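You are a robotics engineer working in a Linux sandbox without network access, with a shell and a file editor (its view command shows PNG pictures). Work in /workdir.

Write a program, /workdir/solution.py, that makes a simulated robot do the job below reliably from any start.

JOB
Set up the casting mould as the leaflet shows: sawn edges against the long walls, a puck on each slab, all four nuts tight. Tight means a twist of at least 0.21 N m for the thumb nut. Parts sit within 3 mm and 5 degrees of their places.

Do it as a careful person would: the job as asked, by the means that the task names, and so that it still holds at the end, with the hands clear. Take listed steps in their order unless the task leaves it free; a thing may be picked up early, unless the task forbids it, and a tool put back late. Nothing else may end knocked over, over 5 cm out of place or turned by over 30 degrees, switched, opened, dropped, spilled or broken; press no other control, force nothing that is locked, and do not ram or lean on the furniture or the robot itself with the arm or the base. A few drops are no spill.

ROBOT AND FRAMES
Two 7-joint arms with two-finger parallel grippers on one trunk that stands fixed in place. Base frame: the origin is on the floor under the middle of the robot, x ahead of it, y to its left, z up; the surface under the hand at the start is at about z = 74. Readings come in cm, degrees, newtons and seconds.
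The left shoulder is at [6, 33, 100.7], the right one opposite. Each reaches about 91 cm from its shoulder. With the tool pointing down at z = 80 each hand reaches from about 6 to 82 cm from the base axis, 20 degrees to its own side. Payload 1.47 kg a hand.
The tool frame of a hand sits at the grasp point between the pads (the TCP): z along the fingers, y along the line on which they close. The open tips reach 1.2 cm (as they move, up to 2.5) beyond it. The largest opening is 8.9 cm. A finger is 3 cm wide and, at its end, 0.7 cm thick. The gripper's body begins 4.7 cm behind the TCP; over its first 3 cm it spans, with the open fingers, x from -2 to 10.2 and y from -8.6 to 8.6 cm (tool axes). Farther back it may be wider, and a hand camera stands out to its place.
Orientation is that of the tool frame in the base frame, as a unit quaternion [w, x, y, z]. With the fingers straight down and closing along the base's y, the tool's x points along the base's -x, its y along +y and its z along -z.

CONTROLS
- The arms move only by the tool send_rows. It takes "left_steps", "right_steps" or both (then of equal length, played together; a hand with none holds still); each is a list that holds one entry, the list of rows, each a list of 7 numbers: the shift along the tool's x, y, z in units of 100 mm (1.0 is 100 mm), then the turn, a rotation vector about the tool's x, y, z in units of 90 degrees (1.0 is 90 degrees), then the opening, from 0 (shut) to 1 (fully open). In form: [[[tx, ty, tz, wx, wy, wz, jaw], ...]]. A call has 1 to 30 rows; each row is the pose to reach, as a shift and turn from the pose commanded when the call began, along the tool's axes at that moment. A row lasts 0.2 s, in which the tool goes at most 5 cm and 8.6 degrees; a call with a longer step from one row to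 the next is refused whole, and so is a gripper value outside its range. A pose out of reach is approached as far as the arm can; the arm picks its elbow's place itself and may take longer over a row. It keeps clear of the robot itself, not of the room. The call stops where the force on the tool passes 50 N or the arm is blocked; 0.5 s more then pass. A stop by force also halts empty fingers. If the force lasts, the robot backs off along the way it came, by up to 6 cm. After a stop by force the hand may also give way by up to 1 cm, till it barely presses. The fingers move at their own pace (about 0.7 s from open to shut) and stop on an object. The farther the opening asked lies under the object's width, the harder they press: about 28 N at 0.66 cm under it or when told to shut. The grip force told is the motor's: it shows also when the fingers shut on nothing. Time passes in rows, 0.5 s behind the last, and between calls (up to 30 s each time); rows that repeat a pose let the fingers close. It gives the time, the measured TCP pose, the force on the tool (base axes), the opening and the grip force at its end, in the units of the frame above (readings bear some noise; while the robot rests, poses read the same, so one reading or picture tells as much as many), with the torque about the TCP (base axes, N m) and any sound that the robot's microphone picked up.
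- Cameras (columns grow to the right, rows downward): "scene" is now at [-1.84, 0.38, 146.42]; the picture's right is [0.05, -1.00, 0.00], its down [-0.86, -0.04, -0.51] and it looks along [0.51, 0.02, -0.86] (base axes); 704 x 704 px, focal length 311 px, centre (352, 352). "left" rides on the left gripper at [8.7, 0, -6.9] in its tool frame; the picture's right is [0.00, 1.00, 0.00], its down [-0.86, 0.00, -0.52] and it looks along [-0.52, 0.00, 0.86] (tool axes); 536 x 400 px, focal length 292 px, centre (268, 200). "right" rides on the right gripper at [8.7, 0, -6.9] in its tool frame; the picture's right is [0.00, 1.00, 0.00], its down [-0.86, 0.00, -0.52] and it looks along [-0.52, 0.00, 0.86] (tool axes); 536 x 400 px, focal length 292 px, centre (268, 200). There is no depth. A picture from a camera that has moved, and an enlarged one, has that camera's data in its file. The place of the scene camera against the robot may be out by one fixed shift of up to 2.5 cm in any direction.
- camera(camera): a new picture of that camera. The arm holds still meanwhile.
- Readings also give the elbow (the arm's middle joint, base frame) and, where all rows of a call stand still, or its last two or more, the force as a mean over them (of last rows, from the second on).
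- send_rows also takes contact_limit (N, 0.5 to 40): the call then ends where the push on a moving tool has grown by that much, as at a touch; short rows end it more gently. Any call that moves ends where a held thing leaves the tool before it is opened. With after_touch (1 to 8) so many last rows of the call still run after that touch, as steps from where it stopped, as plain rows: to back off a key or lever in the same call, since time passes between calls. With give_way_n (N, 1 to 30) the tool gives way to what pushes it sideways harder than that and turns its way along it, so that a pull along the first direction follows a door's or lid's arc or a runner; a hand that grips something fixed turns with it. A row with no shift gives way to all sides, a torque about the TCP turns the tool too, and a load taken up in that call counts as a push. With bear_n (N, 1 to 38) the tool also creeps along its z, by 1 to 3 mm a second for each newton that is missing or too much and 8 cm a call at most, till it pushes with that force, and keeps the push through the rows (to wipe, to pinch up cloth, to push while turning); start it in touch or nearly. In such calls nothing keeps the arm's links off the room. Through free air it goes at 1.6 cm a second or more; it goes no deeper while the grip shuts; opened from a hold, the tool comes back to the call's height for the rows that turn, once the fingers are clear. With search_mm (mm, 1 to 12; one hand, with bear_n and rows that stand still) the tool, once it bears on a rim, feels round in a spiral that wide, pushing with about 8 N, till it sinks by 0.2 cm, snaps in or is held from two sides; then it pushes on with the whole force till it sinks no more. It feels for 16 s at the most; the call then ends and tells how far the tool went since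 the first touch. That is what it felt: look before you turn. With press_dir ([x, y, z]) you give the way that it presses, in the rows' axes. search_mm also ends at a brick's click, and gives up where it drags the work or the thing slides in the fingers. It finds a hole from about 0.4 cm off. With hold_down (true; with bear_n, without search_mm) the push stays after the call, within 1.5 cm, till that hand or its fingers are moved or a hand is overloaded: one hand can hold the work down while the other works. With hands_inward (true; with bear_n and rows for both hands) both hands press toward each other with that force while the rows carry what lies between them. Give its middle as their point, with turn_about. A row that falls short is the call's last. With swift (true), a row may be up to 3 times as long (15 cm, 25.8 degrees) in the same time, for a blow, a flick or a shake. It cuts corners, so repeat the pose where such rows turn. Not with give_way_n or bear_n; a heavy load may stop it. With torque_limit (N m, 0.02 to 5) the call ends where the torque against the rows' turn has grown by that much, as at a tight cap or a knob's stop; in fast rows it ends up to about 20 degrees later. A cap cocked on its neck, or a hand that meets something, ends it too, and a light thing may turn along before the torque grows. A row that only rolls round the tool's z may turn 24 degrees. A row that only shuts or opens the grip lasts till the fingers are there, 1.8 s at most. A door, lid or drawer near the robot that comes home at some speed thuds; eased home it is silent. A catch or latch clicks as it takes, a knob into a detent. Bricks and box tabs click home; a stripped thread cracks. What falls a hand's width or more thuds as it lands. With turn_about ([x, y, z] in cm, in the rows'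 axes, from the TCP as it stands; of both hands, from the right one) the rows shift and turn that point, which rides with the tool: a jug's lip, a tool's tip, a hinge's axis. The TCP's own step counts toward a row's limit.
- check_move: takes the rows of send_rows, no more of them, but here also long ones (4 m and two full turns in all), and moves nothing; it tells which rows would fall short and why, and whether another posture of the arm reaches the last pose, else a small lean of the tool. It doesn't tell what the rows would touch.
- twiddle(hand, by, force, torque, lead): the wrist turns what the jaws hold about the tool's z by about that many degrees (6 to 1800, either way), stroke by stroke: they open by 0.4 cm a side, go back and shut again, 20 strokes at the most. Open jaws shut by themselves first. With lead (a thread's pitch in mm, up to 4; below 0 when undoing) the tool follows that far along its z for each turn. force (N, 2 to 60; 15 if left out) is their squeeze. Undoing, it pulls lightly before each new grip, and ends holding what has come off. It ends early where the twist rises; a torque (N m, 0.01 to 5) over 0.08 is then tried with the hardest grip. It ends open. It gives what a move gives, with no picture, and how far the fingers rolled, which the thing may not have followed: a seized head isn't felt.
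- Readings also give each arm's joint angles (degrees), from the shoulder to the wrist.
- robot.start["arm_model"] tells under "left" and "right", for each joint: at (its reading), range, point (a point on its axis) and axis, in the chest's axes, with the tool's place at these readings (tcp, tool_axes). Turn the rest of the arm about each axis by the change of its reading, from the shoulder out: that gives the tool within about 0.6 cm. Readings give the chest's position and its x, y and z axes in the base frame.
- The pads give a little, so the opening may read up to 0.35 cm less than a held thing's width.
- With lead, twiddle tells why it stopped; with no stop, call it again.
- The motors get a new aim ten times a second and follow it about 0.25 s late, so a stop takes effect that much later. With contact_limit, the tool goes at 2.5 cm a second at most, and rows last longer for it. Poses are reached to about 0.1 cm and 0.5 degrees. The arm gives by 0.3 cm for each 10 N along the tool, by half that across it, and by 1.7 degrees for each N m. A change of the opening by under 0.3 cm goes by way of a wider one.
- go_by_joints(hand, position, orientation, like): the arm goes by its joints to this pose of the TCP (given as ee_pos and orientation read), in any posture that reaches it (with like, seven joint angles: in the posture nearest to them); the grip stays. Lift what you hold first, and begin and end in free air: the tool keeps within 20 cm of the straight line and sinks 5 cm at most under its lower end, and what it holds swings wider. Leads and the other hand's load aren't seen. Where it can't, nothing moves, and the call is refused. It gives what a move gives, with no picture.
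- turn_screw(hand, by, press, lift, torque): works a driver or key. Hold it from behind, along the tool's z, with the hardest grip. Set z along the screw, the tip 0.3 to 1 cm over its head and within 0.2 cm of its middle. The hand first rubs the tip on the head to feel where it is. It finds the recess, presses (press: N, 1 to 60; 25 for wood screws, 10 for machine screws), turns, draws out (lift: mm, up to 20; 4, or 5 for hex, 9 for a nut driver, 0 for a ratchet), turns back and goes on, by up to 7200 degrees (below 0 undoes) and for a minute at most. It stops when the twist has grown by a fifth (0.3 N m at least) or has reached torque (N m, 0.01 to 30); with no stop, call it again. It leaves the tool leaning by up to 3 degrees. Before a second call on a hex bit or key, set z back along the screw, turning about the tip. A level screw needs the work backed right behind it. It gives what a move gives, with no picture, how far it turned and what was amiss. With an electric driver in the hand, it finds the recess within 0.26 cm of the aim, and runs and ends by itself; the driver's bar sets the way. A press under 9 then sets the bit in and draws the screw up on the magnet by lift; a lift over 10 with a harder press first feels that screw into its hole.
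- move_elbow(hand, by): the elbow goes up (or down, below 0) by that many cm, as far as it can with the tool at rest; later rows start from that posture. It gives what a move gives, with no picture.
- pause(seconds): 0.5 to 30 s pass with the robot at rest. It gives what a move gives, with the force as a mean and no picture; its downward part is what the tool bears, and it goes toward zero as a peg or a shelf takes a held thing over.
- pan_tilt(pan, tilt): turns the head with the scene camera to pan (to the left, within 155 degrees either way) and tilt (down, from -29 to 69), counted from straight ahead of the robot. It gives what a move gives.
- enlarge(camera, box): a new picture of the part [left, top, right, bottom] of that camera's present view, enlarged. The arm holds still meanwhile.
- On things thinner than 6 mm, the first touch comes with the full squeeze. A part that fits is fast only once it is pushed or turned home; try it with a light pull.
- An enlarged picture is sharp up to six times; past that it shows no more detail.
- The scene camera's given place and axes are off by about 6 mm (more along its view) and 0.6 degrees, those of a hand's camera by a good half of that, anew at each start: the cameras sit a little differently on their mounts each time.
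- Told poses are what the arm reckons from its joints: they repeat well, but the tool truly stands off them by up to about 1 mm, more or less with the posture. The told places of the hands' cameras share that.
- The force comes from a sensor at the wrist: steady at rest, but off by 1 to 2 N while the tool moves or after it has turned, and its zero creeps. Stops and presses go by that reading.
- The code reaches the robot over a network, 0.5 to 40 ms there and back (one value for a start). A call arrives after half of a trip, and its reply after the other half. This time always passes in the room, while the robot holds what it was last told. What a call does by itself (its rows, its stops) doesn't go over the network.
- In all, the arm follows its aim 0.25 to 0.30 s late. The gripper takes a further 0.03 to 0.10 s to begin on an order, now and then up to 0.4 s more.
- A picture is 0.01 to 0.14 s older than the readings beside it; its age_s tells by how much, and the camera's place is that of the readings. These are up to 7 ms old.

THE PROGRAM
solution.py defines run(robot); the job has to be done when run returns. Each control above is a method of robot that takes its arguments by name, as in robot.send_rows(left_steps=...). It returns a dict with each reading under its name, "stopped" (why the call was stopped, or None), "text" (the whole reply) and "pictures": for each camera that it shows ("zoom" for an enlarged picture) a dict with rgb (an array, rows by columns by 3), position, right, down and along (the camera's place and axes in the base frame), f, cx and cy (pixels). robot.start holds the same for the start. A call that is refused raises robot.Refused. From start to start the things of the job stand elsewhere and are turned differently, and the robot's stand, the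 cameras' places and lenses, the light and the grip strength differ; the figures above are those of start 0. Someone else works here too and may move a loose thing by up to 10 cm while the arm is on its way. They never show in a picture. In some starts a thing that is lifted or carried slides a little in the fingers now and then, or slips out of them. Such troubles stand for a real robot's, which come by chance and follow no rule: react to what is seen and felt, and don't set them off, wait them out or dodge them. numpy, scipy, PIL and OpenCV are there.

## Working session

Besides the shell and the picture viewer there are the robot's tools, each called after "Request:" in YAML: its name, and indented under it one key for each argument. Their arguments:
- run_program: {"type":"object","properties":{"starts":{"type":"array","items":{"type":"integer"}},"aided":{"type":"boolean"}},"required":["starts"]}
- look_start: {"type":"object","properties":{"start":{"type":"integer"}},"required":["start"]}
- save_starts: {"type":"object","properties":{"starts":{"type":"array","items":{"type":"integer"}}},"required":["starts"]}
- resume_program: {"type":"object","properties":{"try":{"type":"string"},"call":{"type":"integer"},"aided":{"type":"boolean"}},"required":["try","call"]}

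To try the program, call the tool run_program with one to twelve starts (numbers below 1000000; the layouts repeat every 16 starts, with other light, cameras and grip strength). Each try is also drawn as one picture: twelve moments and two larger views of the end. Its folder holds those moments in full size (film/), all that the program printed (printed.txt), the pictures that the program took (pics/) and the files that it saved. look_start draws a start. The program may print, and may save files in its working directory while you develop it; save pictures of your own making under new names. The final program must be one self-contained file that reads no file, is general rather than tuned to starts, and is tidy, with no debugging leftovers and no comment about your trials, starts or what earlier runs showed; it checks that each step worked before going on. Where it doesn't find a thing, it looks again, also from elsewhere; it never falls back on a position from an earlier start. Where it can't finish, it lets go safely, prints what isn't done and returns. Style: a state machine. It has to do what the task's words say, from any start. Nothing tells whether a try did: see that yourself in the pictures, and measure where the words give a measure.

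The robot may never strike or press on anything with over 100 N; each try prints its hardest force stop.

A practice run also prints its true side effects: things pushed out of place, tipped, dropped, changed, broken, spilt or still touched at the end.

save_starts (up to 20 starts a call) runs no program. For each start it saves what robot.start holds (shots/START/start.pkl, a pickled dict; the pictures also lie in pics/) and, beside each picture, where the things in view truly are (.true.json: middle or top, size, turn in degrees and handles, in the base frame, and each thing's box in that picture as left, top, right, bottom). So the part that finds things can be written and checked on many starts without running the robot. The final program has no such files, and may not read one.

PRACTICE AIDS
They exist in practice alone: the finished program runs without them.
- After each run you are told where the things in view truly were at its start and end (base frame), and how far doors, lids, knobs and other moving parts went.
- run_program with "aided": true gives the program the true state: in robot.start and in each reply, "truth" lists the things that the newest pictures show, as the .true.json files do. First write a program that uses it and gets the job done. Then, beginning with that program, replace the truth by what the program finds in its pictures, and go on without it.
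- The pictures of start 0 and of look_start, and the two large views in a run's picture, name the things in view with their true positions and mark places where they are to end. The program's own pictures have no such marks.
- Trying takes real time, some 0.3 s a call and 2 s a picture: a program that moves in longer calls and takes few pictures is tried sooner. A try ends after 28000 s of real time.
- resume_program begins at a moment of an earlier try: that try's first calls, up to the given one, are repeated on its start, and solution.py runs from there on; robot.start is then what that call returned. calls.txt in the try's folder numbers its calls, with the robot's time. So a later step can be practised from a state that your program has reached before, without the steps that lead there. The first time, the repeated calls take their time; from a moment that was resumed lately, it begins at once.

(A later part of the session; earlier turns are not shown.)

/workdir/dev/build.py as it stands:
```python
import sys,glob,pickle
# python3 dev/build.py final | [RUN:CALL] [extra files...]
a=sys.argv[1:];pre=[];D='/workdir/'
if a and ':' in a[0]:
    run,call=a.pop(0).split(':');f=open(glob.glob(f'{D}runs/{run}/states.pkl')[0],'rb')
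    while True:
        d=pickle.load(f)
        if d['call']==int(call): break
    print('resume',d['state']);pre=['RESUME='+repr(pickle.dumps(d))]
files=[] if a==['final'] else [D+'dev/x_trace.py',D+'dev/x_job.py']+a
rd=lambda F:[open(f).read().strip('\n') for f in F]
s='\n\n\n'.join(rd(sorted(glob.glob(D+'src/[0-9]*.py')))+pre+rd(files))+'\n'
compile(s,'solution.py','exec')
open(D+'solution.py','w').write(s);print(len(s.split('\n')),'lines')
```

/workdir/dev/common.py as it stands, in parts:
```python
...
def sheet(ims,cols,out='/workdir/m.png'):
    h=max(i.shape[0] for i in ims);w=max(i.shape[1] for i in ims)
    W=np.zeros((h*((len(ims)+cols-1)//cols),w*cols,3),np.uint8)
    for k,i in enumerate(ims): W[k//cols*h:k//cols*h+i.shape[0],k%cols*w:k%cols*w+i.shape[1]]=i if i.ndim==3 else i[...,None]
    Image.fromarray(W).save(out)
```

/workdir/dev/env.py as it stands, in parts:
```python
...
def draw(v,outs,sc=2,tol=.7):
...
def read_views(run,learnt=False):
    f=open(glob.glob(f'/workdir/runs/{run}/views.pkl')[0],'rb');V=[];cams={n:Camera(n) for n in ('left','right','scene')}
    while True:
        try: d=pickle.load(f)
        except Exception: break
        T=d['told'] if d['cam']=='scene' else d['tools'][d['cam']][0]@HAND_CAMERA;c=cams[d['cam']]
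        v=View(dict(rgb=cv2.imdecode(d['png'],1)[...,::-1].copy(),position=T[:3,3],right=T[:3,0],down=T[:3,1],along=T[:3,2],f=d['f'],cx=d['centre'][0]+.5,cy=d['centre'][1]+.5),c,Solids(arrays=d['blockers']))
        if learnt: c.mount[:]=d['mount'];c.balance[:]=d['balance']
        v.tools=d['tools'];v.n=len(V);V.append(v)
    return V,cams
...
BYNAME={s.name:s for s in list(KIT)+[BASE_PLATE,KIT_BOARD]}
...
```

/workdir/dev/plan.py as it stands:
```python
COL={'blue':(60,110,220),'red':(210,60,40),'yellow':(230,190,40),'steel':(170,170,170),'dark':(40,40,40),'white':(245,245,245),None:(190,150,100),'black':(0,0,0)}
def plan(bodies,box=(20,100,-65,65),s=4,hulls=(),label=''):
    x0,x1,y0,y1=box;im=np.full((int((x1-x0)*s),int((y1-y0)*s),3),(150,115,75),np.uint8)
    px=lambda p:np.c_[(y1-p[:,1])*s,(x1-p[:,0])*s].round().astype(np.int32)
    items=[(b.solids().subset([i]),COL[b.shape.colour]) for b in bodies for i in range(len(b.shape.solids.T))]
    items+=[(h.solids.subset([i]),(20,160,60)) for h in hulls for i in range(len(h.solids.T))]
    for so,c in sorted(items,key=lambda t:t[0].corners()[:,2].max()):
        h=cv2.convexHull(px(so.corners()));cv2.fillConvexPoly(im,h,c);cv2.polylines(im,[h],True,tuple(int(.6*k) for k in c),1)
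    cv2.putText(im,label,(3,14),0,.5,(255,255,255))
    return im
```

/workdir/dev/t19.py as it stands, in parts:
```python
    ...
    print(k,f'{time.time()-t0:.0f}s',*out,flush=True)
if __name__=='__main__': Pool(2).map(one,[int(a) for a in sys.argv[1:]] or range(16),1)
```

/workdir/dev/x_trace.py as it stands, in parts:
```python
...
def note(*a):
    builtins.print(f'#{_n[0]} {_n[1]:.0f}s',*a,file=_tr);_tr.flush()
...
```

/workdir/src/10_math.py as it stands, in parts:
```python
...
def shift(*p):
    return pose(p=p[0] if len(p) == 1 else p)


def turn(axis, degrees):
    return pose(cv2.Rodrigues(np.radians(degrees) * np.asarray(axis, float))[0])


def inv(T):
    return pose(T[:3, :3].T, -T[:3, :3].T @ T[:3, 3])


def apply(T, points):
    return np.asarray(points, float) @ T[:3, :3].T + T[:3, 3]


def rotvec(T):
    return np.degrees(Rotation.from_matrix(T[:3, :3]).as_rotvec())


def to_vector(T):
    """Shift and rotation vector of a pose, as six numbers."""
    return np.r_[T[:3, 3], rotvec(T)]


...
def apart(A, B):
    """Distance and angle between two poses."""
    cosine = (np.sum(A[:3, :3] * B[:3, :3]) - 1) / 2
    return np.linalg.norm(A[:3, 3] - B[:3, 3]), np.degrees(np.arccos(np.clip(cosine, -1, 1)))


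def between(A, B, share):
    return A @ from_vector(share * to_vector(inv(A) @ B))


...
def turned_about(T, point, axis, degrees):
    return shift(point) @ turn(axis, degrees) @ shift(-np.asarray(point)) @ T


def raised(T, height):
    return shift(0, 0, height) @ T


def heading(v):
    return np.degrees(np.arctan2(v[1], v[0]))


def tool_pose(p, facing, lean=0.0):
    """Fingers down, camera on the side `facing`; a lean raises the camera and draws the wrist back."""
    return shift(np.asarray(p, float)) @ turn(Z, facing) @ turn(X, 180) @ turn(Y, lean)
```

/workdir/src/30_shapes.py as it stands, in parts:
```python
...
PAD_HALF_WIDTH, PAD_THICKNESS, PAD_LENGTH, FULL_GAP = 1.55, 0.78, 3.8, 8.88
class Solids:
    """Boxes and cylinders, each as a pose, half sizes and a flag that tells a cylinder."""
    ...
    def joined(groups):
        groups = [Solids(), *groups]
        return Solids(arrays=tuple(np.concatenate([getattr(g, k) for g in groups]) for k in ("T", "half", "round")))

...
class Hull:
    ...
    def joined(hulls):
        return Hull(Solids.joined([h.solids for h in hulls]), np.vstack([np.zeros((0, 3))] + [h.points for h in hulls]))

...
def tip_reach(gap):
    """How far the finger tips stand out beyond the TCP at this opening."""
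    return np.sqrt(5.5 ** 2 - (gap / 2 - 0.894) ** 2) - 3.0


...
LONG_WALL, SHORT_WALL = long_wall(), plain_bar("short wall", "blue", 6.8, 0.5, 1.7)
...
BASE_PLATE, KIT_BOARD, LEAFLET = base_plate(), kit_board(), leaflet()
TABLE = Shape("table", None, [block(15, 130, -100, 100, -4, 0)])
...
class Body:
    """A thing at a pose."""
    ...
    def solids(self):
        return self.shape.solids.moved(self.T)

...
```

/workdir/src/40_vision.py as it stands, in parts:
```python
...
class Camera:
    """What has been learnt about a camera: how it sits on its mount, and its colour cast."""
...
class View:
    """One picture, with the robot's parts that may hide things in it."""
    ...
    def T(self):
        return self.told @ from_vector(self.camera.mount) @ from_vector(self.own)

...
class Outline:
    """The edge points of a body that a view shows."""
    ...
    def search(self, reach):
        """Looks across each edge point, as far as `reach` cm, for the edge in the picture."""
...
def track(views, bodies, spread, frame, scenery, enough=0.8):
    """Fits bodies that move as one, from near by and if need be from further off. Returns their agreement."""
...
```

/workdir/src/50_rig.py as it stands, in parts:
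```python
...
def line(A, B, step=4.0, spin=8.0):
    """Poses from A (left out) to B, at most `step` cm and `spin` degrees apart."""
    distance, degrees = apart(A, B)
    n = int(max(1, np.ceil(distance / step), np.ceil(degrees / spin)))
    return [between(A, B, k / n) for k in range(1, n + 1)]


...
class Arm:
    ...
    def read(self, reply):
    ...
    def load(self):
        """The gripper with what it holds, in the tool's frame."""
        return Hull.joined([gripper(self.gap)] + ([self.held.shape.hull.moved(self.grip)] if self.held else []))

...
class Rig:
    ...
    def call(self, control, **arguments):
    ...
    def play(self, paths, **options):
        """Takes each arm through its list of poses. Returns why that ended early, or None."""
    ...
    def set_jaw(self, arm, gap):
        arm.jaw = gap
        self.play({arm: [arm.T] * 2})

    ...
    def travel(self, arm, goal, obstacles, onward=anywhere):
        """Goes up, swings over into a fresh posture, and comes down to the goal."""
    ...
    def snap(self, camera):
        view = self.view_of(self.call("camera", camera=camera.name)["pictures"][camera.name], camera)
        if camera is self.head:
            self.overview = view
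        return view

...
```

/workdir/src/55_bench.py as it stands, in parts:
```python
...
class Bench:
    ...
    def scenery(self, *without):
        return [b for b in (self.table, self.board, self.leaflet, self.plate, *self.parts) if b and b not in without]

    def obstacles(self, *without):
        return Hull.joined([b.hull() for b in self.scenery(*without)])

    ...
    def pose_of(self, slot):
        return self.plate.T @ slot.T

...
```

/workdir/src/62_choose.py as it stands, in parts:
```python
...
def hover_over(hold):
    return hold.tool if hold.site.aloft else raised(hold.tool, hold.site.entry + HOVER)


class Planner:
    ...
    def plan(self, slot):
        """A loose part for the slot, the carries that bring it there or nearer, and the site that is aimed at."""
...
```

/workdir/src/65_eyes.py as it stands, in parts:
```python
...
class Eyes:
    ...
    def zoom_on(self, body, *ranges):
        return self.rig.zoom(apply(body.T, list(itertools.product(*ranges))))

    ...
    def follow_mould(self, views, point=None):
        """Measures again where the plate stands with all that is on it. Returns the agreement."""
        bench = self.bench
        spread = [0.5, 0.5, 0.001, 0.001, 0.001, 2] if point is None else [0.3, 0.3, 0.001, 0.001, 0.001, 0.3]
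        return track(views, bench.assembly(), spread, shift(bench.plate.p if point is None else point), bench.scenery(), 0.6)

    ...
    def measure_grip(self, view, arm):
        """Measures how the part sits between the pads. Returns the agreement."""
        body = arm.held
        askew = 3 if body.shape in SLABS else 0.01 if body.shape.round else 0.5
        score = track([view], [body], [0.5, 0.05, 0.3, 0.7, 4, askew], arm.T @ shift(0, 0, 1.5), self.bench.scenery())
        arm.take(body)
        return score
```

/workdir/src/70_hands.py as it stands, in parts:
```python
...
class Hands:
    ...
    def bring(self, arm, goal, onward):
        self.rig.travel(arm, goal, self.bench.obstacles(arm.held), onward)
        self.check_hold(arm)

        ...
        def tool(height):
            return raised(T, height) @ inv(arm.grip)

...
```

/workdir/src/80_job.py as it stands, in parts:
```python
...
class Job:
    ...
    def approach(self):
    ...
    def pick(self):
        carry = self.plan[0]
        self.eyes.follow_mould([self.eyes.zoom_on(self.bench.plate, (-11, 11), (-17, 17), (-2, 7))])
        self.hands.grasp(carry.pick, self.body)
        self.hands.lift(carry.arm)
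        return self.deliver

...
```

```bash
cd /workdir; grep -v "  >" runs/010_start0/trace.txt | cut -c1-150; tail -8 runs/010_start0/trace.txt | cut -c1-420;  grep -v "  >" runs/010_start13/trace.txt | tail -n +23| cut -c1-150
```

```text
#0 0s STATE begin  wall 0 cpu 1
#7 10s STATE survey  wall 16 cpu 2
#51 78s plate [51.01 -2.98 77.12 -0.   -0.    0.04] leaf [66.73 -2.65 74.    0.    0.   -3.27]
#51 78s     long wall 0.98 [41.1 44.8 76.7] yaw 142 tilt 5
#51 78s     long wall 0.98 [45.5 31.9 77.1] yaw -0 tilt 180
#51 78s     short wall 0.96 [ 59.  -49.8  76.6] yaw 68 tilt 8
#51 78s     short wall 0.83 [ 53.5 -38.8  77.1] yaw 0 tilt 0
#51 78s     short wall 0.82 [ 41.9 -49.3  74.5] yaw 10 tilt 90
#51 78s     red slab 0.84 [ 38.  -24.2  76.3] yaw 0 tilt 0
#51 78s     red slab 0.81 [ 50.5 -32.7  76.3] yaw 12 tilt 0
#51 78s     yellow slab 0.88 [ 53.  -24.2  76.3] yaw 0 tilt 0
#51 78s     yellow slab 0.83 [ 36.9 -34.3  76.3] yaw 6 tilt 0
#51 78s     clamp bar 0.93 [46.6 20.  77. ] yaw 2 tilt 0
#51 78s     clamp bar 0.92 [42.9 14.9 76. ] yaw 1 tilt 0
#51 78s     thumb nut 0.96 [39.3 25.  76.5] yaw -0 tilt 0
#51 78s     thumb nut 0.90 [29.2  9.5 76.5] yaw -0 tilt 0
#51 78s     thumb nut 0.83 [26.6 14.5 75.6] yaw -101 tilt 90
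#51 78s     thumb nut 0.81 [26.8  3.8 75.1] yaw -0 tilt 0
#51 78s     puck 0.90 [29.  -1.9 76.2] yaw 0 tilt 0
#51 78s     puck 0.90 [ 33.4 -14.6  76.2] yaw -0 tilt 0
#51 78s     puck 0.82 [ 27.7 -12.9  74.8] yaw -0 tilt 0
#51 78s     puck 0.76 [27.1 -6.6 74.8] yaw 0 tilt 0
#51 78s STATE choose  wall 158 cpu 26
#51 78s STATE approach far long wall wall 158 cpu 26 l:-0/0>-90/0 s0 $0.2
#54 105s   track long wall 1 v [18] 0.94 d [ 0.   -0.02  0.01  0.    0.17  0.02]
#54 105s STATE pick far long wall wall 175 cpu 26
#55 105s   track base plate 1 v [19] 0.98 d [ 0. -0.  0. -0. -0. -0.]
#59 112s STATE deliver far long wall wall 186 cpu 26
#59 112s STATE fit_in far long wall wall 186 cpu 26
#61 117s   track base plate 1 v [20] 0.98 d [0.03 0.08 0.   0.   0.   0.14]
#61 117s   track long wall 1 v [20] 0.97 d [-0.01 -0.01 -0.06 -0.04  0.16 -0.  ]
#70 132s   track long wall 1 v [21] 0.99 d [-0.03  0.06  0.01 -0.02 -0.01  0.04]
#70 132s STATE choose far long wall wall 227 cpu 27
#70 132s STATE approach near long wall wall 227 cpu 27 l:142/5>-90/0 s0 $0.2
#74 140s   track long wall 1 v [22] 0.99 d [ 0.08 -0.   -0.04 -0.44 -0.42  0.07]
#74 140s STATE pick near long wall wall 237 cpu 27
#75 140s   track base plate 2 v [23] 0.96 d [-0.04 -0.07  0.   -0.   -0.   -0.1 ]
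#79 147s STATE deliver near long wall wall 250 cpu 27
#79 147s STATE fit_in near long wall wall 250 cpu 27
#82 157s   track base plate 2 v [24] 0.96 d [ 0.05 -0.06  0.   -0.   -0.    0.17]
#82 157s   track long wall 1 v [24] 0.98 d [ 0.02  0.01 -0.09  0.04  0.62  0.05]
#88 163s   track base plate 2 v [25] 0.91 d [ 0.08  0.08  0.    0.   -0.   -0.01]
#88 163s   track long wall 1 v [25] 0.98 d [ 0. -0. -0. -0. -0. -0.]
#100 181s   track long wall 1 v [26] 0.96 d [-0.03 -0.04  0.02  0.03  0.01  0.01]
#100 181s STATE choose near long wall wall 332 cpu 28
#100 181s STATE approach left short wall wall 448 cpu 143 r:69/23>A-105/90 s2 $0.8 l:A-62/90>0/28 s-2 $0.8
#106 221s   track short wall 1 v [27] 0.90 d [-0.04  0.11 -0.03  0.83  0.09  0.58]
#106 221s STATE pick left short wall wall 488 cpu 143
#107 221s   track base plate 3 v [28] 0.95 d [-0.1  -0.04 -0.   -0.    0.   -0.09]
#111 228s STATE deliver left short wall wall 500 cpu 143
#111 228s STATE hand_over left short wall wall 500 cpu 143
#113 239s PRINT Trouble: a move fell short
#113 239s STATE recover left short wall wall 520 cpu 143
#110 227s   > r 2r  p [ 59.56 -48.1   79.07] z [ 0.15  0.36 -0.92] f [ 0.  -0.2  0.1] t [0.01 0.01 0.  ] gap 1.0 27.7 q [-59  38  40 109   0  41 -94]
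#111 228s   > r 3r {'contact_limit': 15} p [ 59.64 -48.05  80.58] z [ 0.15  0.36 -0.92] f [-0.1  0.  -0.4] t [ 0.01 -0.01 -0.01] gap 1.0 28.1 q [-60  37  41 108   0  43 -94]
#111 228s STATE deliver left short wall wall 500 cpu 143
#111 228s STATE hand_over left short wall wall 500 cpu 143
#112 235s   > r 30r  p [40.75 -8.9  87.71] z [ 0.07 -0.89 -0.45] f [ 0.6 -0.7 -1.8] t [-0.08  0.17 -0.03] gap 1.0 27.8 q [  17   48   51   93  -56  122 -115]
#113 239s   > r 17r  p [33.12  7.08 87.86] z [ 0.9  -0.43 -0.07] f [ 0.5 -0.4 -1. ] t [-0.03  0.03  0.07] gap 1.0 28.0 q [ 119   45  -39  112  -53   79 -131] right hand out of reach, approached as far as the arm can: row 11 (row 11: the arm would meet the robot's body; short by 1.7 cm and 6.0 degrees)
#113 239s PRINT Trouble: a move fell short
#113 239s STATE recover left short wall wall 520 cpu 143
#53 79s STATE choose  wall 175 cpu 31
#53 79s STATE approach far long wall wall 175 cpu 31 l:0/15>-90/15 s0 $0.9
#56 111s   track long wall 1 v [18] 0.98 d [-0.03 -0.09 -0.02  0.01  0.05 -0.1 ]
#56 111s STATE pick far long wall wall 190 cpu 31
#57 111s   track base plate 1 v [19] 0.99 d [-0.01 -0.    0.    0.    0.   -0.  ]
#62 119s STATE deliver far long wall wall 204 cpu 32
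#62 119s STATE fit_in far long wall wall 204 cpu 32
#64 124s   track base plate 1 v [20] 0.96 d [ 0.01 -0.02  0.   -0.    0.    0.01]
#64 124s   track long wall 1 v [20] 0.98 d [-0.01 -0.   -0.05 -0.1   0.32  0.03]
#74 140s   track long wall 1 v [21] 0.97 d [ 0.   -0.03 -0.   -0.04 -0.    0.01]
#74 140s STATE choose far long wall wall 251 cpu 32
#74 140s STATE approach near long wall wall 251 cpu 32 l:-0/0>90/0 s0 $0.2
#78 144s   track long wall 1 v [22] 0.94 d [-0.05 -0.09  0.01  0.01  0.14 -0.1 ]
#78 144s STATE pick near long wall wall 258 cpu 32
#79 144s   track base plate 2 v [23] 0.97 d [-0.03  0.02 -0.   -0.    0.   -0.02]
#83 152s STATE deliver near long wall wall 273 cpu 32
#83 152s STATE fit_in near long wall wall 273 cpu 32
#85 156s   track base plate 2 v [24] 0.76 d [-0.   -0.02  0.    0.   -0.   -0.03]
#85 156s   track long wall 1 v [24] 0.96 d [-0.02 -0.01 -0.03 -0.09 -0.43 -0.02]
#94 171s   track long wall 1 v [25] 0.98 d [-0.   -0.   -0.01 -0.04  0.01  0.11]
#94 171s STATE choose near long wall wall 324 cpu 32
#94 171s STATE approach left short wall wall 324 cpu 33 l:0/28>-0/28 s-2 $1.0
#98 176s   track short wall 1 v [26] 0.78 d [-0.03  0.05 -0.01  0.    0.01 -0.71]
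#98 176s STATE pick left short wall wall 331 cpu 33
#99 176s   track base plate 3 v [27] 0.00 d [-0. -0.  0.  0.  0.  0.]
#103 183s STATE deliver left short wall wall 345 cpu 33
#103 183s STATE fit_in left short wall wall 345 cpu 33
#105 188s   track base plate 3 v [28] 0.93 d [ 0.03  0.02  0.   -0.    0.   -0.02]
#105 188s   track short wall 1 v [28] 0.77 d [-0.06 -0.    0.35  0.    1.85  0.  ]
#115 202s   track base plate 3 v [29] 0.75 d [-0.01  0.02  0.   -0.   -0.   -0.05]
#115 202s   track short wall 1 v [29] 0.78 d [ 0.36  0.01  0.16  0.06 -5.19 -0.03]
#151 252s PRINT Trouble: the left short wall does not go in
#151 252s STATE recover left short wall wall 547 cpu 34
```

```bash
cd /workdir; ls runs/010_start0/pics | wc -l; cat > dev/tr <<'E'
#!/bin/bash
# tr RUN from to
awk -v a=$2 -v b=$3 '{n=substr($1,2)+0; if(n>=a&&n<=b)print}' /workdir/runs/$1/trace.txt | sed -E "s/ z \[[^]]*\]//; s/\{'contact_limit': ([0-9.]*)\}/L\1/; s/ +/ /g; s/\[ /[/g; s/-0\. /0 /g; s/ 0\. / 0 /g" | { if [ -z "$4" ]; then sed -E 's/ q \[[^]]*\]//'; else cat; fi; } | cut -c1-${W:-170}
E
chmod +x dev/tr; dev/tr 010_start0 55 70;  dev/tr 010_start0 82 98; dev/tr 010_start13 105 122
```

```text
64
#55 105s > view 19 scene
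#55 105s track base plate 1 v [19] 0.98 d [0. 0 0 0 0 -0.]
#56 107s > l 5r p [45.44 31.85 82.55] f [0. -1.4 -0.6] t [0.18 -0.02 0.01] gap 4.39 0.0
#57 110s > l 12r L4.0 p [45.53 31.79 79. ] f [0.1 0.1 0.1] t [0. 0.01 0 ] gap 4.39 0.1
#58 111s > l 2r p [45.51 31.79 78.99] f [0.1 -0.1 -0.1] t [0. -0.06 0.01] gap 2.4 28.0
#59 112s > l 3r L15 p [45.5 31.83 80.52] f [0.1 0.1 -2.3] t [-0.01 0.02 -0.01] gap 2.4 28.4
#59 112s STATE deliver far long wall wall 186 cpu 26
#59 112s STATE fit_in far long wall wall 186 cpu 26
#60 117s > l 22r p [56.04 -3. 87.34] f [0. 0.3 -1.8] t [-0.04 0.01 -0.01] gap 2.4 28.2
#61 117s > view 20 left
#61 117s track base plate 1 v [20] 0.98 d [0.03 0.08 0 0. 0 0.14]
#61 117s track long wall 1 v [20] 0.97 d [-0.01 -0.01 -0.06 -0.04 0.16 0 ]
#62 119s > l 5r p [58.39 -2.88 86.43] f [0.1 0.3 -1.5] t [-0.04 0.03 -0.01] gap 2.4 27.7
#63 120s > l 1r p [58.4 -2.9 86.61] f [0. 0.3 -1.9] t [-0.05 0 -0.01] gap 2.4 27.9
#64 122s > l 10r L2.5 p [58.48 -2.91 85.64] f [0.1 -0.3 -2.2] t [0.05 0.02 0 ] gap 2.4 27.9
#65 126s > l 14r L7 p [58.45 -2.9 81.07] f [0. 0.1 -2. ] t [-0.01 0 0.01] gap 2.4 27.6
#66 128s > l 7r L3 p [58.44 -2.91 80.7 ] f [-0.6 0.4 -0.7] t [-0.4 -0.06 0.02] gap 2.4 27.5 stopped in row 7 (left hand): the force on the tool changed by as much as was 
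#67 129s > l 2r p [58.45 -2.92 80.71] f [0. -0.2 -0.2] t [0.03 -0.01 0 ] gap 3.36 0.0
#68 131s > l 8r p [58.41 -2.95 87.73] f [0.1 0.1 -0.4] t [-0.02 0.01 0 ] gap 3.36 0.1
#69 132s > l 2r p [58.41 -2.95 87.72] f [0. 0.1 -0.4] t [-0.02 0.01 0 ] gap 8.88 0.1
#70 132s > view 21 left
#70 132s track long wall 1 v [21] 0.99 d [-0.03 0.06 0.01 -0.02 -0.01 0.04]
#70 132s STATE choose far long wall wall 227 cpu 27
#70 132s STATE approach near long wall wall 227 cpu 27 l:142/5>-90/0 s0 $0.2
#82 157s > view 24 left
#82 157s track base plate 2 v [24] 0.96 d [0.05 -0.06 0 0 0 0.17]
#82 157s track long wall 1 v [24] 0.98 d [0.02 0.01 -0.09 0.04 0.62 0.05]
#83 158s > l 5r p [43.58 -3.08 86.52] f [-0.1 -0.4 -2.4] t [0.05 -0.02 0.01] gap 2.4 27.4
#84 159s > l 1r p [43.7 -3.07 86.54] f [0. -0.3 -2.5] t [0.05 -0.01 0.01] gap 2.4 27.9
#85 161s > l 10r L2.5 p [43.66 -3.07 85.99] f [-0.2 0.4 -2. ] t [-0.03 -0.01 0 ] gap 2.4 28.0 stopped in row 8 (left hand): the force on the tool changed by as much as wa
#86 162s > l 2r L15 p [43.64 -3.2 86.57] f [0. -0.1 -2.2] t [0.02 -0.02 0 ] gap 2.4 27.7
#87 163s > l 4r p [46.19 -2.9 87.44] f [-0.3 -0.2 -2. ] t [0.03 -0.05 0 ] gap 2.4 28.0
#88 163s > view 25 left
#88 163s track base plate 2 v [25] 0.91 d [0.08 0.08 0 0. 0 -0.01]
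#88 163s track long wall 1 v [25] 0.98 d [0. 0 0 0 0 -0.]
#89 165s > l 5r p [43.71 -3.06 86.45] f [-0.1 -0.1 -2. ] t [0.01 -0.03 0 ] gap 2.4 28.1
#90 166s > l 1r p [43.8 -3.03 86.61] f [0. -0.1 -2.1] t [0.02 -0.02 0 ] gap 2.4 27.7
#91 168s > l 10r L2.5 p [43.79 -2.99 86.03] f [0.1 0.1 -1.7] t [-0.03 0.03 0 ] gap 2.4 27.9 stopped in row 8 (left hand): the force on the tool changed by as much as was 
#92 169s > l 2r L15 p [43.75 -2.99 86.64] f [0.2 0.2 -2.6] t [-0.02 0.02 -0.01] gap 2.4 27.5
#93 170s > l 1r p [43.88 -3.03 86.47] f [0.1 -0.1 -2.1] t [0.01 0 0. ] gap 2.4 28.1
#94 172s > l 9r L2.5 p [43.78 -3.05 85.59] f [-0.3 0.2 -2.1] t [-0.03 -0.02 0 ] gap 2.4 27.8
#95 175s > l 14r L7 p [43.75 -3.02 81.05] f [-3.1 0.1 -1.4] t [-0.02 -0.01 0.03] gap 2.4 27.6
#96 177s > l 7r L3 p [43.78 -3. 80.88] f [-3.3 0.4 -1.9] t [0. -0.01 0.01] gap 2.4 28.2 stopped in row 3 (left hand): the force on the tool changed by as much as was aske
#97 178s > l 2r p [43.89 -3. 80.87] f [0.1 0.1 0.1] t [-0.01 0.01 0 ] gap 3.36 0.0
#98 180s > l 8r p [43.9 -3.14 87.89] f [0.1 0.1 -0.3] t [-0.02 0.01 -0.01] gap 3.36 0.2
#105 188s > view 28 left
#105 188s track base plate 3 v [28] 0.93 d [0.03 0.02 0 0 0 -0.02]
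#105 188s track short wall 1 v [28] 0.77 d [-0.06 0 0.35 0 1.85 0 ]
#106 190s > l 4r p [63.94 24.47 85.41] f [0. 0.1 -0.1] t [-0.02 0.03 -0.01] gap 1.0 27.9
#107 190s > l 1r p [63.95 24.48 85.36] f [0.2 0.3 -0.3] t [-0.03 0.05 0 ] gap 1.0 28.3
#108 193s > l 9r L2.5 p [63.91 24.46 84.53] f [-0.2 0 -0.6] t [0. -0.03 0 ] gap 1.0 27.5
#109 194s > l 8r L7 p [63.92 24.45 84.32] f [0.1 0.2 -0.4] t [-0.04 0.03 -0.02] gap 1.0 27.9 stopped in row 4 (left hand): the force on the tool changed by as much as was
#110 195s > l 7r L7 p [64. 24.49 84.15] f [0. 0 -0.7] t [0. -0.02 0.01] gap 1.0 28.7 stopped in row 4 (left hand): the force on the tool changed by as much as was asked; 
#111 196s > l 7r L7 p [63.91 24.46 83.97] f [0.3 0 -0.5] t [0.01 0.05 0.01] gap 1.0 27.8 stopped in row 4 (left hand): the force on the tool changed by as much as was ask
#112 198s > l 6r L7 p [63.91 24.48 83.88] f [-0.4 -0.2 0.1] t [0.02 -0.02 0.01] gap 1.0 27.9 stopped in row 3 (left hand): the force on the tool changed by as much as was
#113 199s > l 4r L15 p [63.96 24.53 85.56] f [-0.2 0 -0.2] t [-0.01 -0.01 -0.01] gap 1.0 27.8
#114 202s > l 12r p [64. 21.91 85.79] f [0.3 0.2 -0.5] t [-0.02 0.04 -0.02] gap 1.0 27.6
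#115 202s > view 29 left
#115 202s track base plate 3 v [29] 0.75 d [-0.01 0.02 0 0 0 -0.05]
#115 202s track short wall 1 v [29] 0.78 d [0.36 0.01 0.16 0.06 -5.19 -0.03]
#116 203s > l 4r p [63.43 24.49 85.23] f [-0.1 0 -0.5] t [0.01 0 0.01] gap 1.0 27.7
#117 204s > l 1r p [63.42 24.58 85.35] f [0. -0.1 -0.8] t [0.01 -0.01 0.01] gap 1.0 28.0
#118 207s > l 10r L2.5 p [63.39 24.51 84.34] f [0.1 -0.3 0 ] t [0.04 0.05 0.03] gap 1.0 27.7
#119 208s > l 7r L7 p [63.44 24.47 84.19] f [0.1 0.4 -0.7] t [-0.05 0 -0.03] gap 1.0 27.7 stopped in row 3 (left hand): the force on the tool changed by as much as was as
#120 209s > l 7r L7 p [63.48 24.45 84.11] f [-0.3 -0.1 0.2] t [0.02 0.02 0.02] gap 1.0 27.9 stopped in row 3 (left hand): the force on the tool changed by as much as was 
#121 210s > l 7r L7 p [63.38 24.53 84.02] f [-0.2 -0.1 -0.4] t [0.01 -0.02 0.01] gap 1.0 27.8 stopped in row 3 (left hand): the force on the tool changed by as much as wa
#122 211s > l 7r L7 p [63.43 24.47 83.9 ] f [0.2 0.1 -0.5] t [-0.01 0.05 -0.01] gap 1.0 28.2 stopped in row 4 (left hand): the force on the tool changed by as much as was
```

```bash
cd /workdir/dev; cat > fits.py <<'E'
# fits.py RUN view[,view..] : draws the recorded fits
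exec(open('/workdir/dev/env.py').read())
BYNAME.update({'table':TABLE,'leaflet':LEAFLET})
def records(run,name):
    f=open(glob.glob(f'/workdir/runs/{run}/{name}.pkl')[0],'rb');R=[]
    while True:
        try: R.append(pickle.load(f))
        except Exception: return R
def get_views(run,ns):
    D=records(run,'views');cams={n:Camera(n) for n in ('left','right','scene')};V=[]
    for n in ns:
        d=D[n];T=d['told'];c=cams[d['cam']];c.mount[:]=d['mount'];c.balance[:]=d['balance']
        v=View(dict(rgb=cv2.imdecode(d['png'],1)[...,::-1].copy(),position=T[:3,3],right=T[:3,0],down=T[:3,1],along=T[:3,2],f=d['f'],cx=d['centre'][0]+.5,cy=d['centre'][1]+.5),c,Solids(arrays=d['blockers']));v.tools=d['tools'];v.n=n;V.append(v)
    return V
mk=lambda L:[Body(BYNAME[n],T) for n,T in L]
if __name__=='__main__':
    ims=[];a=sys.argv[1:];sc=float(os.environ.get('S',1.3))
    for run,ns in zip(a[::2],a[1::2]):
        F=records(run,'fits')
        for v in get_views(run,[int(x) for x in ns.split(',')]):
            outs=[];R=[r for r in F if v.n in r['views']]
            for r in R[-2:]:
                if 'own' in r: v.own[:]=r['own'][r['views'].index(v.n)]
                B=mk(r['bodies']);S=B+mk(r['scenery'])
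                outs+=[Outline(v,b,Solids.joined([c.solids() for c in S if c is not b])).search(.08) for b in B]
            im=draw(v,[] if os.environ.get('RAW') else outs,sc*400/v.size[1]);cv2.putText(im,f'{run} {v.n}',(3,14),0,.5,(255,255,0));ims.append(im)
    sheet(ims,min(len(ims),int(os.environ.get('C',2))))
E
export OMP_NUM_THREADS=1 OPENBLAS_NUM_THREADS=1; python3 fits.py 010_start13 26,28,27 010_start0 24
```

```text
(no output)
```

View /workdir/m.png

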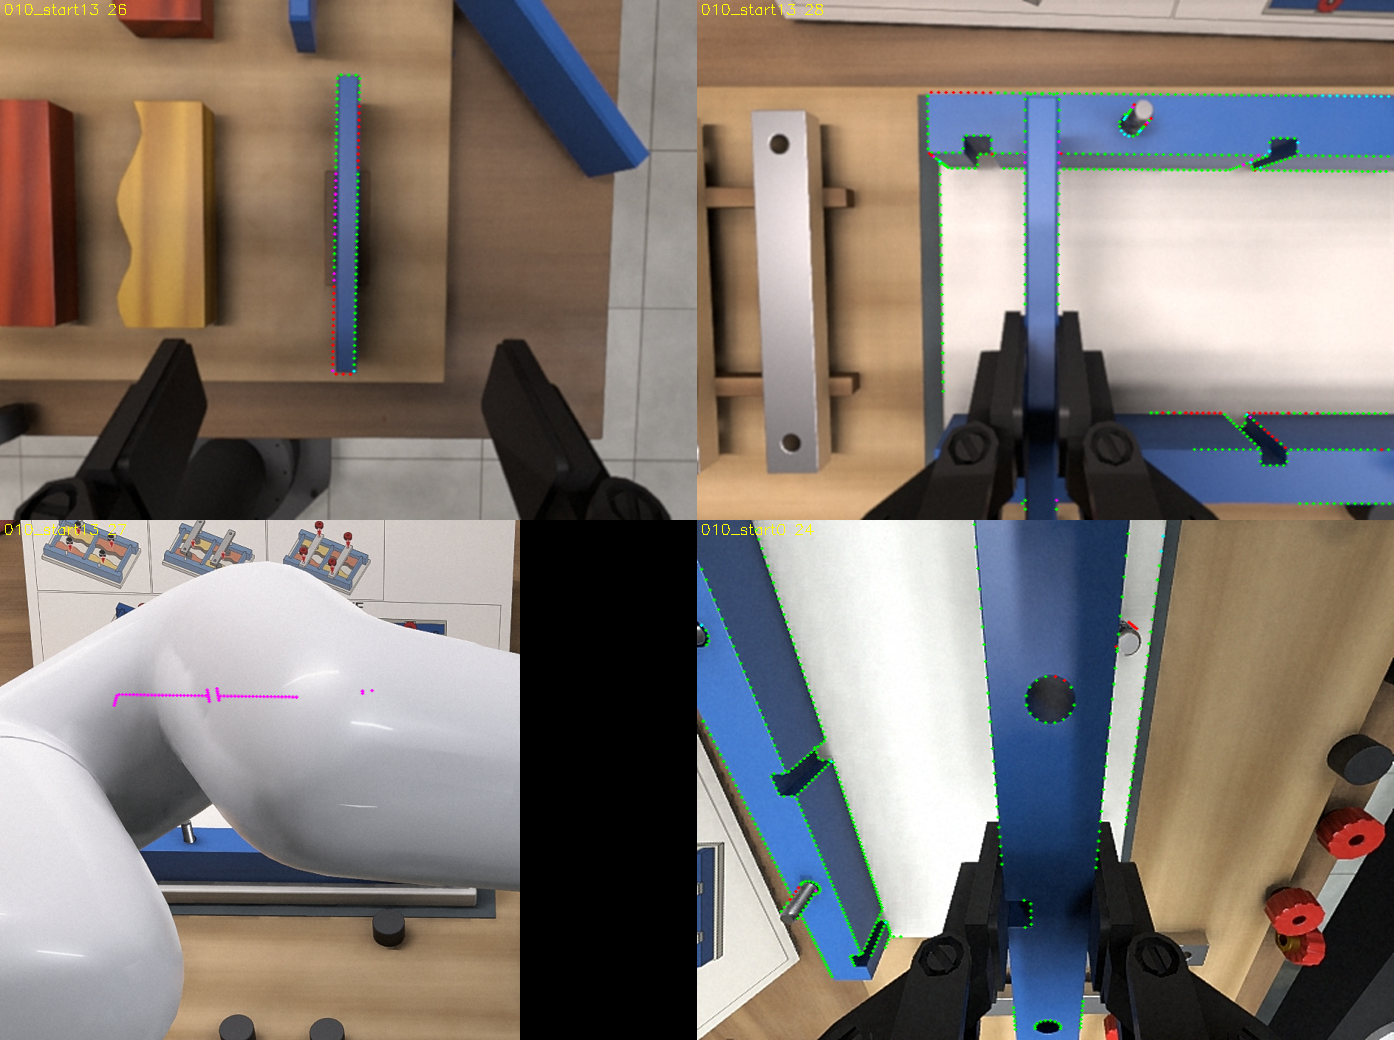

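```bash
cd /workdir; cat > dev/e1.py <<'E'
def experiment(j):
    rig,b=j.rig,j.bench;a=rig.left;T0=a.T;C=T0
    def go(d,rep=0,n=1):
        nonlocal C
        G=shift(*d)@T0;P=[between(C,G,(k+1)/n) for k in range(n)]+[G]*rep
        rig.call('send_rows',left_steps=[[(to_vector(inv(C)@T)/[10,10,10,90,90,90]).tolist()+[1] for T in P]]);C=G
        e=a.T[:3,3]-G[:3,3];r=rotvec(a.T@inv(G));rig.call('pause',seconds=.5);note('ERR',d,rep,e,r,'after',a.T[:3,3]-G[:3,3],rotvec(a.T@inv(G)))
    for d,rep,n in (((0,0,0),0,1),((-2.5,0,0),0,3),((-2.5,0,1),0,1),((-2.4,0,1),0,1),((-2.5,0,1),0,1),((-2.5,.1,1),0,1),((0,0,0),2,3),((0,2.5,0),2,3),((0,0,0),0,3)): go(d,rep,n)
    w=j.body;H={}
    for arm in rig.arms:
        s=arm.side;T=tool_pose((0,0,0),heading(b.plate.T[:3,0]),33)@turn(X,-s*33)
        H[arm]=shift(w.p+[0,s*14.5,.3]-apply(T,(0,s*PAD_THICKNESS,tip_reach(0))))@T
        rig.set_jaw(arm,0)
        rig.travel(arm,shift(0,s*1.0,3)@H[arm],b.obstacles())
    V=[rig.snap(x.camera) for x in rig.arms]
    rig.play({x:line(x.T,shift(0,x.side*.5,0)@H[x],.8) for x in rig.arms})
    for kw in (dict(hands_inward=True,bear_n=12),):
        rig.play({x:[x.T]*5 for x in rig.arms},**kw)
        rig.call('pause',seconds=1);note('F',rig.left.force,rig.right.force,[x.T[:3,3]-H[x][:3,3] for x in rig.arms])
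        rig.play({x:line(x.T,raised(x.T,6.5),1) for x in rig.arms},**kw)
        rig.call('pause',seconds=1);note('F',rig.left.force,rig.right.force,[x.T[:3,3]-H[x][:3,3] for x in rig.arms])
        rig.play({x:line(x.T,shift(10,0,0)@x.T,1.5) for x in rig.arms},**kw)
        w.T=shift(10,0,6.5)@w.T
        V=[rig.snap(x.camera) for x in rig.arms]+[j.eyes.zoom_on(b.plate,(-11, 11), (-17, 17), (-2, 9))]
        j.eyes.follow_mould(V[:2]);track(V[:2],[w],[.5,.5,.5,5,5,3],shift(w.p),b.scenery())
        G=min((raised(b.pose_of(j.slot),6)@f for f in LONG_WALL.flips),key=lambda T:apart(T,w.T)[1]);D=G@inv(w.T)
        rig.play({x:line(x.T,D@x.T,.8,3) for x in rig.arms},**kw);w.T=G
        V=[rig.snap(x.camera) for x in rig.arms];track(V[:2],[w],[.5,.5,.5,5,5,3],shift(w.p),b.scenery())
        rig.play({x:line(x.T,raised(x.T,-.8),.2) for x in rig.arms},**kw)
        rig.play({x:line(x.T,raised(x.T,-.6),.2) for x in rig.arms},contact_limit=4,**kw)
        rig.play({x:line(x.T,raised(x.T,-4.8),.4) for x in rig.arms},contact_limit=6,**kw)
        V=[rig.snap(x.camera) for x in rig.arms]
E
grep STATE runs/010_start1/trace.txt | tail -2; python3 dev/build.py 010_start1:70 dev/e1.py
```

```text
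#61 108s STATE set_down far long wall wall 181 cpu 24
#70 124s STATE carry_two_handed far long wall wall 210 cpu 24
resume carry_two_handed
2331 lines
```

Request:
resume_program:
  try: "010_start1"
  call: 70

```text
start 1: the program ran to its end; ended at 172 s after 45 calls; force stops 0; side effects: mould long0 is still touched; picture: runs/011_start1/film.png
truly, at the start (base frame, cm): long mould wall middle [70.5, 47.5, 77.1], turned -180.0 degrees; long mould wall middle [70.5, 41.8, 77.1], turned -180.0 degrees; short mould wall middle [78.5, -28.8, 77.1], turned -90.0 degrees; short mould wall middle [69.6, -40.3, 75.7], turned -98.0 degrees; short mould wall middle [58.1, -33.6, 77.1], turned 80.0 degrees; red live-edge slab middle [63.0, -14.2, 76.3], turned 0.0 degrees; hold-down puck middle [63.2, 11.5, 76.2], turned -86.0 degrees; yellow live-edge slab middle [56.3, -24.6, 76.3], turned 162.0 degrees; hold-down puck middle [55.3, 4.1, 76.2], turned -73.0 degrees; yellow live-edge slab middle [78.0, -14.2, 76.3], turned 0.0 degrees; hold-down puck middle [62.0, -1.1, 76.2], turned -7.0 degrees; red live-edge slab middle [78.0, -21.7, 76.3], turned 0.0 degrees; hold-down puck middle [62.2, -7.3, 76.2], turned -118.0 degrees; clamp bar middle [76.0, 35.5, 77.0], turned -90.0 degrees; clamp bar middle [71.0, 25.7, 76.5], turned -85.0 degrees; thumb nut middle [62.8, 36.6, 76.5], turned -68.0 degrees
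truly, at the end (base frame, cm): long mould wall middle [83.4, 7.1, 78.8], turned 90.0 degrees; long mould wall middle [70.5, 41.8, 77.1], turned -180.0 degrees; short mould wall middle [78.5, -28.8, 77.1], turned -90.0 degrees; short mould wall middle [69.6, -40.3, 75.7], turned -98.0 degrees; short mould wall middle [58.1, -33.6, 77.1], turned 80.0 degrees; red live-edge slab middle [63.0, -14.2, 76.3], turned 0.0 degrees; hold-down puck middle [63.2, 11.5, 76.2], turned -86.0 degrees; yellow live-edge slab middle [56.3, -24.6, 76.3], turned 162.0 degrees; hold-down puck middle [55.3, 4.1, 76.2], turned -73.0 degrees; yellow live-edge slab middle [78.0, -14.2, 76.3], turned 0.0 degrees; hold-down puck middle [62.0, -1.1, 76.2], turned -7.0 degrees; red live-edge slab middle [78.0, -21.7, 76.3], turned 0.0 degrees; hold-down puck middle [62.2, -7.3, 76.2], turned -118.0 degrees; clamp bar middle [76.0, 35.5, 77.0], turned -90.0 degrees; clamp bar middle [71.0, 25.7, 76.5], turned -85.0 degrees; thumb nut middle [62.8, 36.6, 76.5], turned -68.0 degrees
```

```bash
cd /workdir; grep ERR runs/011_start1/trace.txt | sed -E 's/ +/ /g'; W=200 dev/tr 011_start1 94 120 | grep -v "> view"; cd dev; export OMP_NUM_THREADS=1 OPENBLAS_NUM_THREADS=1; S=1 python3 fits.py 011_start1 6,7
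```

```text
#73 126s ERR (0, 0, 0) 0 [0. 0. 0.] [0. 0. 0.] after [0. 0. 0.] [0. 0. 0.]
#75 128s ERR (-2.5, 0, 0) 0 [-0.02 -0.01 -0.02] [-0.08 -0.08 0.01] after [-0.04 -0.06 -0.04] [0. 0. 0.]
#77 130s ERR (-2.5, 0, 1) 0 [-0.03 -0.03 -0.03] [0. 0. 0.] after [-0.03 -0.05 -0.04] [0. 0. 0.]
#79 131s ERR (-2.4, 0, 1) 0 [-0.03 -0.04 -0.02] [0. 0. 0.] after [-0.05 -0.05 -0.03] [0. 0. 0.]
#81 133s ERR (-2.5, 0, 1) 0 [-0.06 -0.05 -0.04] [0. 0. 0.] after [-0.05 -0.04 -0.03] [0. 0. 0.]
#83 135s ERR (-2.5, 0.1, 1) 0 [-0.04 -0.04 -0.03] [0. 0. 0.] after [-0.04 -0.06 -0.02] [0. 0. 0.]
#85 138s ERR (0, 0, 0) 2 [ 0. -0.03 0. ] [0. 0. 0.] after [ 0. -0.03 0.01] [0. 0. 0.]
#87 140s ERR (0, 2.5, 0) 2 [-0.07 -0.05 0. ] [0. 0. 0.] after [-0.07 -0.04 -0.01] [0. 0. 0.]
#89 142s ERR (0, 0, 0) 0 [-0.02 -0.04 0.05] [0.09 0.09 0.07] after [-0.04 -0.06 0.06] [0. 0. 0.]
#94 151s > r 2r p [36.02 -49.04 101.74] f [-0.3 -0.5 -7.2] t [0.19 -0.24 0.02] gap 0.0 22.8
#95 154s > r go_by_joints {'hand': 'right'} p [70.16 -10.41 92.92] f [-1.1 -1.3 -5.6] t [0.64 -0.52 0.01] gap 0.0 22.3
#96 155s > r 5r p [70.18 -10.5 83.42] f [-1. -1.3 -5.5] t [0.62 -0.5 0.01] gap 0.0 22.8
#99 156s > l 4r p [70.2 24.06 80.51] f [-1.4 0.3 1.3] t [0.05 -0.06 0.12] gap 0.0 21.5
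#99 156s > r 4r p [70.21 -9.9 80.49] f [-1. -1.7 -5.7] t [0.68 -0.52 0.03] gap 0.0 23.1
#100 158s > l 5r {'hands_inward': True, 'bear_n': 12} p [70.33 23.54 80.45] f [-1.2 10. 1.1] t [0.11 -0.01 0.12] gap 0.0 21.7
#100 158s > r 5r {'hands_inward': True, 'bear_n': 12} p [70.37 -9.43 80.43] f [-1.3 -10.2 -4.8] t [0.61 -0.5 -0.02] gap 0.0 22.5
#101 160s F [-1.4 10.2 1.2] [-1.7 -10.8 -4.7] [array([0.17, 0 , 0 ]), array([0.22, -0.01, -0.02])]
#102 162s > l 7r {'hands_inward': True, 'bear_n': 12} p [70.33 23.54 86.79] f [-1.2 11.9 -0.1] t [0.05 -0.06 0.09] gap 0.0 22.0
#102 162s > r 7r {'hands_inward': True, 'bear_n': 12} p [70.4 -9.4 86.81] f [-1.1 -12.2 -6.7] t [0.53 -0.53 -0.04] gap 0.0 22.4
#103 163s F [-1.5 11.4 0.1] [-1. -12.3 -6.9] [array([0.18, 0.01, 6.35]), array([0.24, 0.03, 6.36])]
#104 165s > l 7r {'hands_inward': True, 'bear_n': 12} p [80.32 23.53 86.9 ] f [-1.3 11.7 0.2] t [0.13 -0.05 0.14] gap 0.0 21.8
#104 165s > r 7r {'hands_inward': True, 'bear_n': 12} p [80.48 -9.39 86.94] f [-1.1 -12.6 -6.7] t [0.53 -0.52 -0.05] gap 0.0 22.5
#107 165s track base plate 1 v [3, 4] 0.94 d [0.01 0.02 0 0 0 0.03]
#107 165s track long wall 1 v [3, 4] 0.78 d [0.22 0.03 -0.05 0.06 0.25 0.18]
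#108 167s > l 3r {'hands_inward': True, 'bear_n': 12} p [82.54 23.47 86.54] f [-1.3 12.6 0.5] t [0.1 -0.03 0.13] gap 0.0 21.5
#108 167s > r 3r {'hands_inward': True, 'bear_n': 12} p [82.51 -9.44 86.37] f [-1.2 -13.2 -6.7] t [0.52 -0.54 -0.06] gap 0.0 22.5
#110 167s track long wall 1 v [6, 7] 0.81 d [0.36 -0.22 0.42 -0.11 -8.86 0.04]
#111 168s > l 4r {'hands_inward': True, 'bear_n': 12} p [82.5 23.51 85.77] f [-1.3 11.9 0 ] t [0.08 -0.04 0.13] gap 0.0 21.5
#111 168s > r 4r {'hands_inward': True, 'bear_n': 12} p [82.39 -9.4 85.53] f [-1.1 -12.5 -6.7] t [0.52 -0.53 -0.03] gap 0.0 22.5
#112 169s > l 3r {'contact_limit': 4, 'hands_inward': True, 'bear_n': 12} p [82.49 23.49 85.14] f [-1.1 11.4 0.3] t [0.12 -0.02 0.13] gap 0.0 22.0
#112 169s > r 3r {'contact_limit': 4, 'hands_inward': True, 'bear_n': 12} p [82.48 -9.45 84.98] f [-1. -12.3 -6.8] t [0.55 -0.51 -0.01] gap 0.0 22.9
#113 172s > l 12r {'contact_limit': 6, 'hands_inward': True, 'bear_n': 12} p [82.52 23.54 80.47] f [-1.5 12. 1.5] t [0.06 -0.05 0.09] gap 0.0 21.4
#113 172s > r 12r {'contact_limit': 6, 'hands_inward': True, 'bear_n': 12} p [82.5 -9.38 80.43] f [-0.8 -12. -4.6] t [0.58 -0.56 -0.05] gap 0.0 22.6
```

View /workdir/m.png

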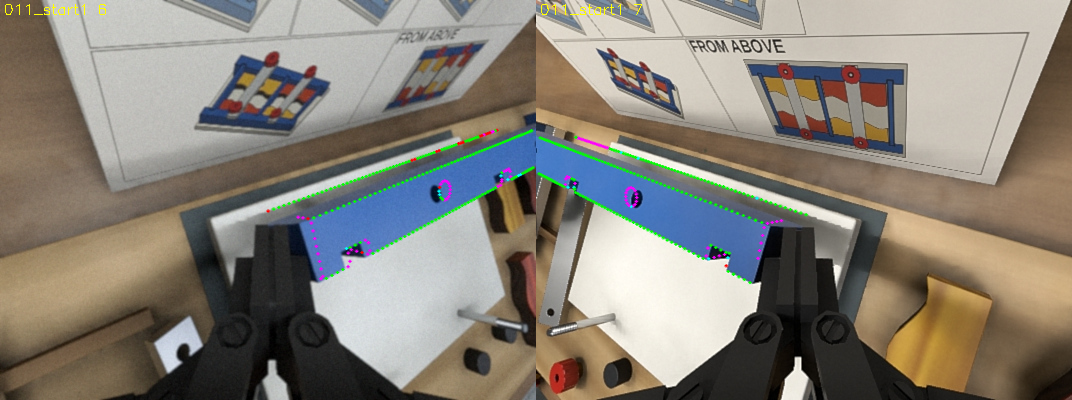

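```bash
cd /workdir; grep "> r" runs/010_start1/trace.txt | tail -2 | cut -c1-150; grep "> r" runs/010_start0/trace.txt | tail -12 | head -5 | cut -c1-150; cat > dev/e2.py <<'E'
def experiment(j):
    rig,b=j.rig,j.bench
    j.slot=slot=b.slots[17];slot.T=shift(-7.4,6.25,3.4+1.1);slot.entry=2.1
    j.body,j.plan,j.target=j.planner.plan(slot);note(*map(_desc,j.plan))
    j.approach();j.pick();put=j.plan[0].put;arm=put.arm
    j.hands.bring(arm,shift(0,0,.8)@hover_over(put)@shift(0,2.5,0),anywhere);rig.call('pause',seconds=.5)
    v=rig.snap(arm.camera);j.eyes.follow_mould([v],put.part[:3,3]);j.eyes.measure_grip(v,arm)
    T=b.pose_of(slot)@put.flip;tool=lambda h:raised(T,h)@inv(arm.grip);c=T[:3,3]
    rig.play({arm:line(arm.T,tool(2.5),.8)+[tool(2.5)]*2})
    rig.play({arm:[tool(h) for h in np.arange(2.5,1.3,-.07)]},contact_limit=3)
    note('H',arm.held.p-c)
    T0=arm.T
    for k in range(10):
        S=arm.T
        r=rig.play({arm:[turned_about(raised(S,-.125*a/360),c,Z,-a) for a in np.arange(8,97,8)]},torque_limit=.3)
        note('H',arm.held.p-c,'turned',apart(S,arm.T)[1])
        if r: break
        nut=arm.held;arm.held=None;rig.set_jaw(arm,4.2);S=arm.T
        track([rig.snap(arm.camera)],[nut],[.02,.02,.3,1,1,.01],shift(nut.p),b.scenery());note('SEEN',nut.p-c)
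        rig.play({arm:[turned_about(S,c,Z,a) for a in np.arange(24,97,24)]},swift=True)
        rig.set_jaw(arm,0);arm.held=nut
        if k==3:
            for i in range(3):
                r=rig.call('twiddle',hand=arm.name,by=1800,lead=1.25,torque=.3);note(r['text'][-600:])
                track([rig.snap(arm.camera)],[nut],[.02,.02,.3,1,1,.01],shift(nut.p),b.scenery());note('SEEN',nut.p-c)
                if nut.p[2]-c[2]<.08: break
            break
_rg=round_grips
def round_grips(s):
    return [g for g in _rg(s) if abs(g[0][2,2])>.99]
E
python3 dev/build.py 010_start0:100 dev/e2.py
```

```text
#51 75s   > r go_by_joints {'hand': 'right'} p [ 35.97 -48.97 101.66] z [ 0.17  0.06 -0.98] f [-0.5 -0.7 -6.9] t [ 0.19 -0.27  0.01] gap 8.89 0.2 q [ 
#52 77s   > r 4r  p [ 36.01 -48.97 101.67] z [ 0.16  0.06 -0.99] f [-0.5 -0.6 -7.1] t [ 0.19 -0.26  0.01] gap 8.89 0.2 q [ -3 -36 -24 140  -8  66 -41]
#46 72s   > r 4r  p [42.43 -5.15 91.7 ] z [ 0.66  0.12 -0.74] f [0.  1.  0.5] t [-0.14  0.   -0.11] gap 8.88 0.0 q [ 96 -19 -53 148 -87  34 102]
#48 73s   > r 4r  p [42.43 -5.16 91.92] z [ 0.66  0.12 -0.74] f [0.2 0.7 0.5] t [-0.1   0.03 -0.07] gap 8.88 0.1 q [ 96 -20 -53 148 -87  35 101]
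#49 77s   > r go_by_joints {'hand': 'right'} p [ 36.03 -49.02 101.68] z [ 0.17  0.06 -0.98] f [0.1 0.9 0.6] t [-0.14  0.06 -0.01] gap 8.88 0.0 q [ -4 
#50 78s   > r 4r  p [ 35.95 -49.02 101.79] z [ 0.17  0.06 -0.98] f [0.  0.7 0.6] t [-0.1   0.04 -0.01] gap 8.88 0.1 q [ -4 -36 -24 140  -7  66 -42]
#104 220s   > r go_by_joints {'hand': 'right'} p [ 58.54 -50.59  91.85] z [ 0.16  0.35 -0.92] f [0.  0.3 0.1] t [-0.05 -0.01 -0.01] gap 8.88 0.0 q [-6
resume choose
2329 lines
```

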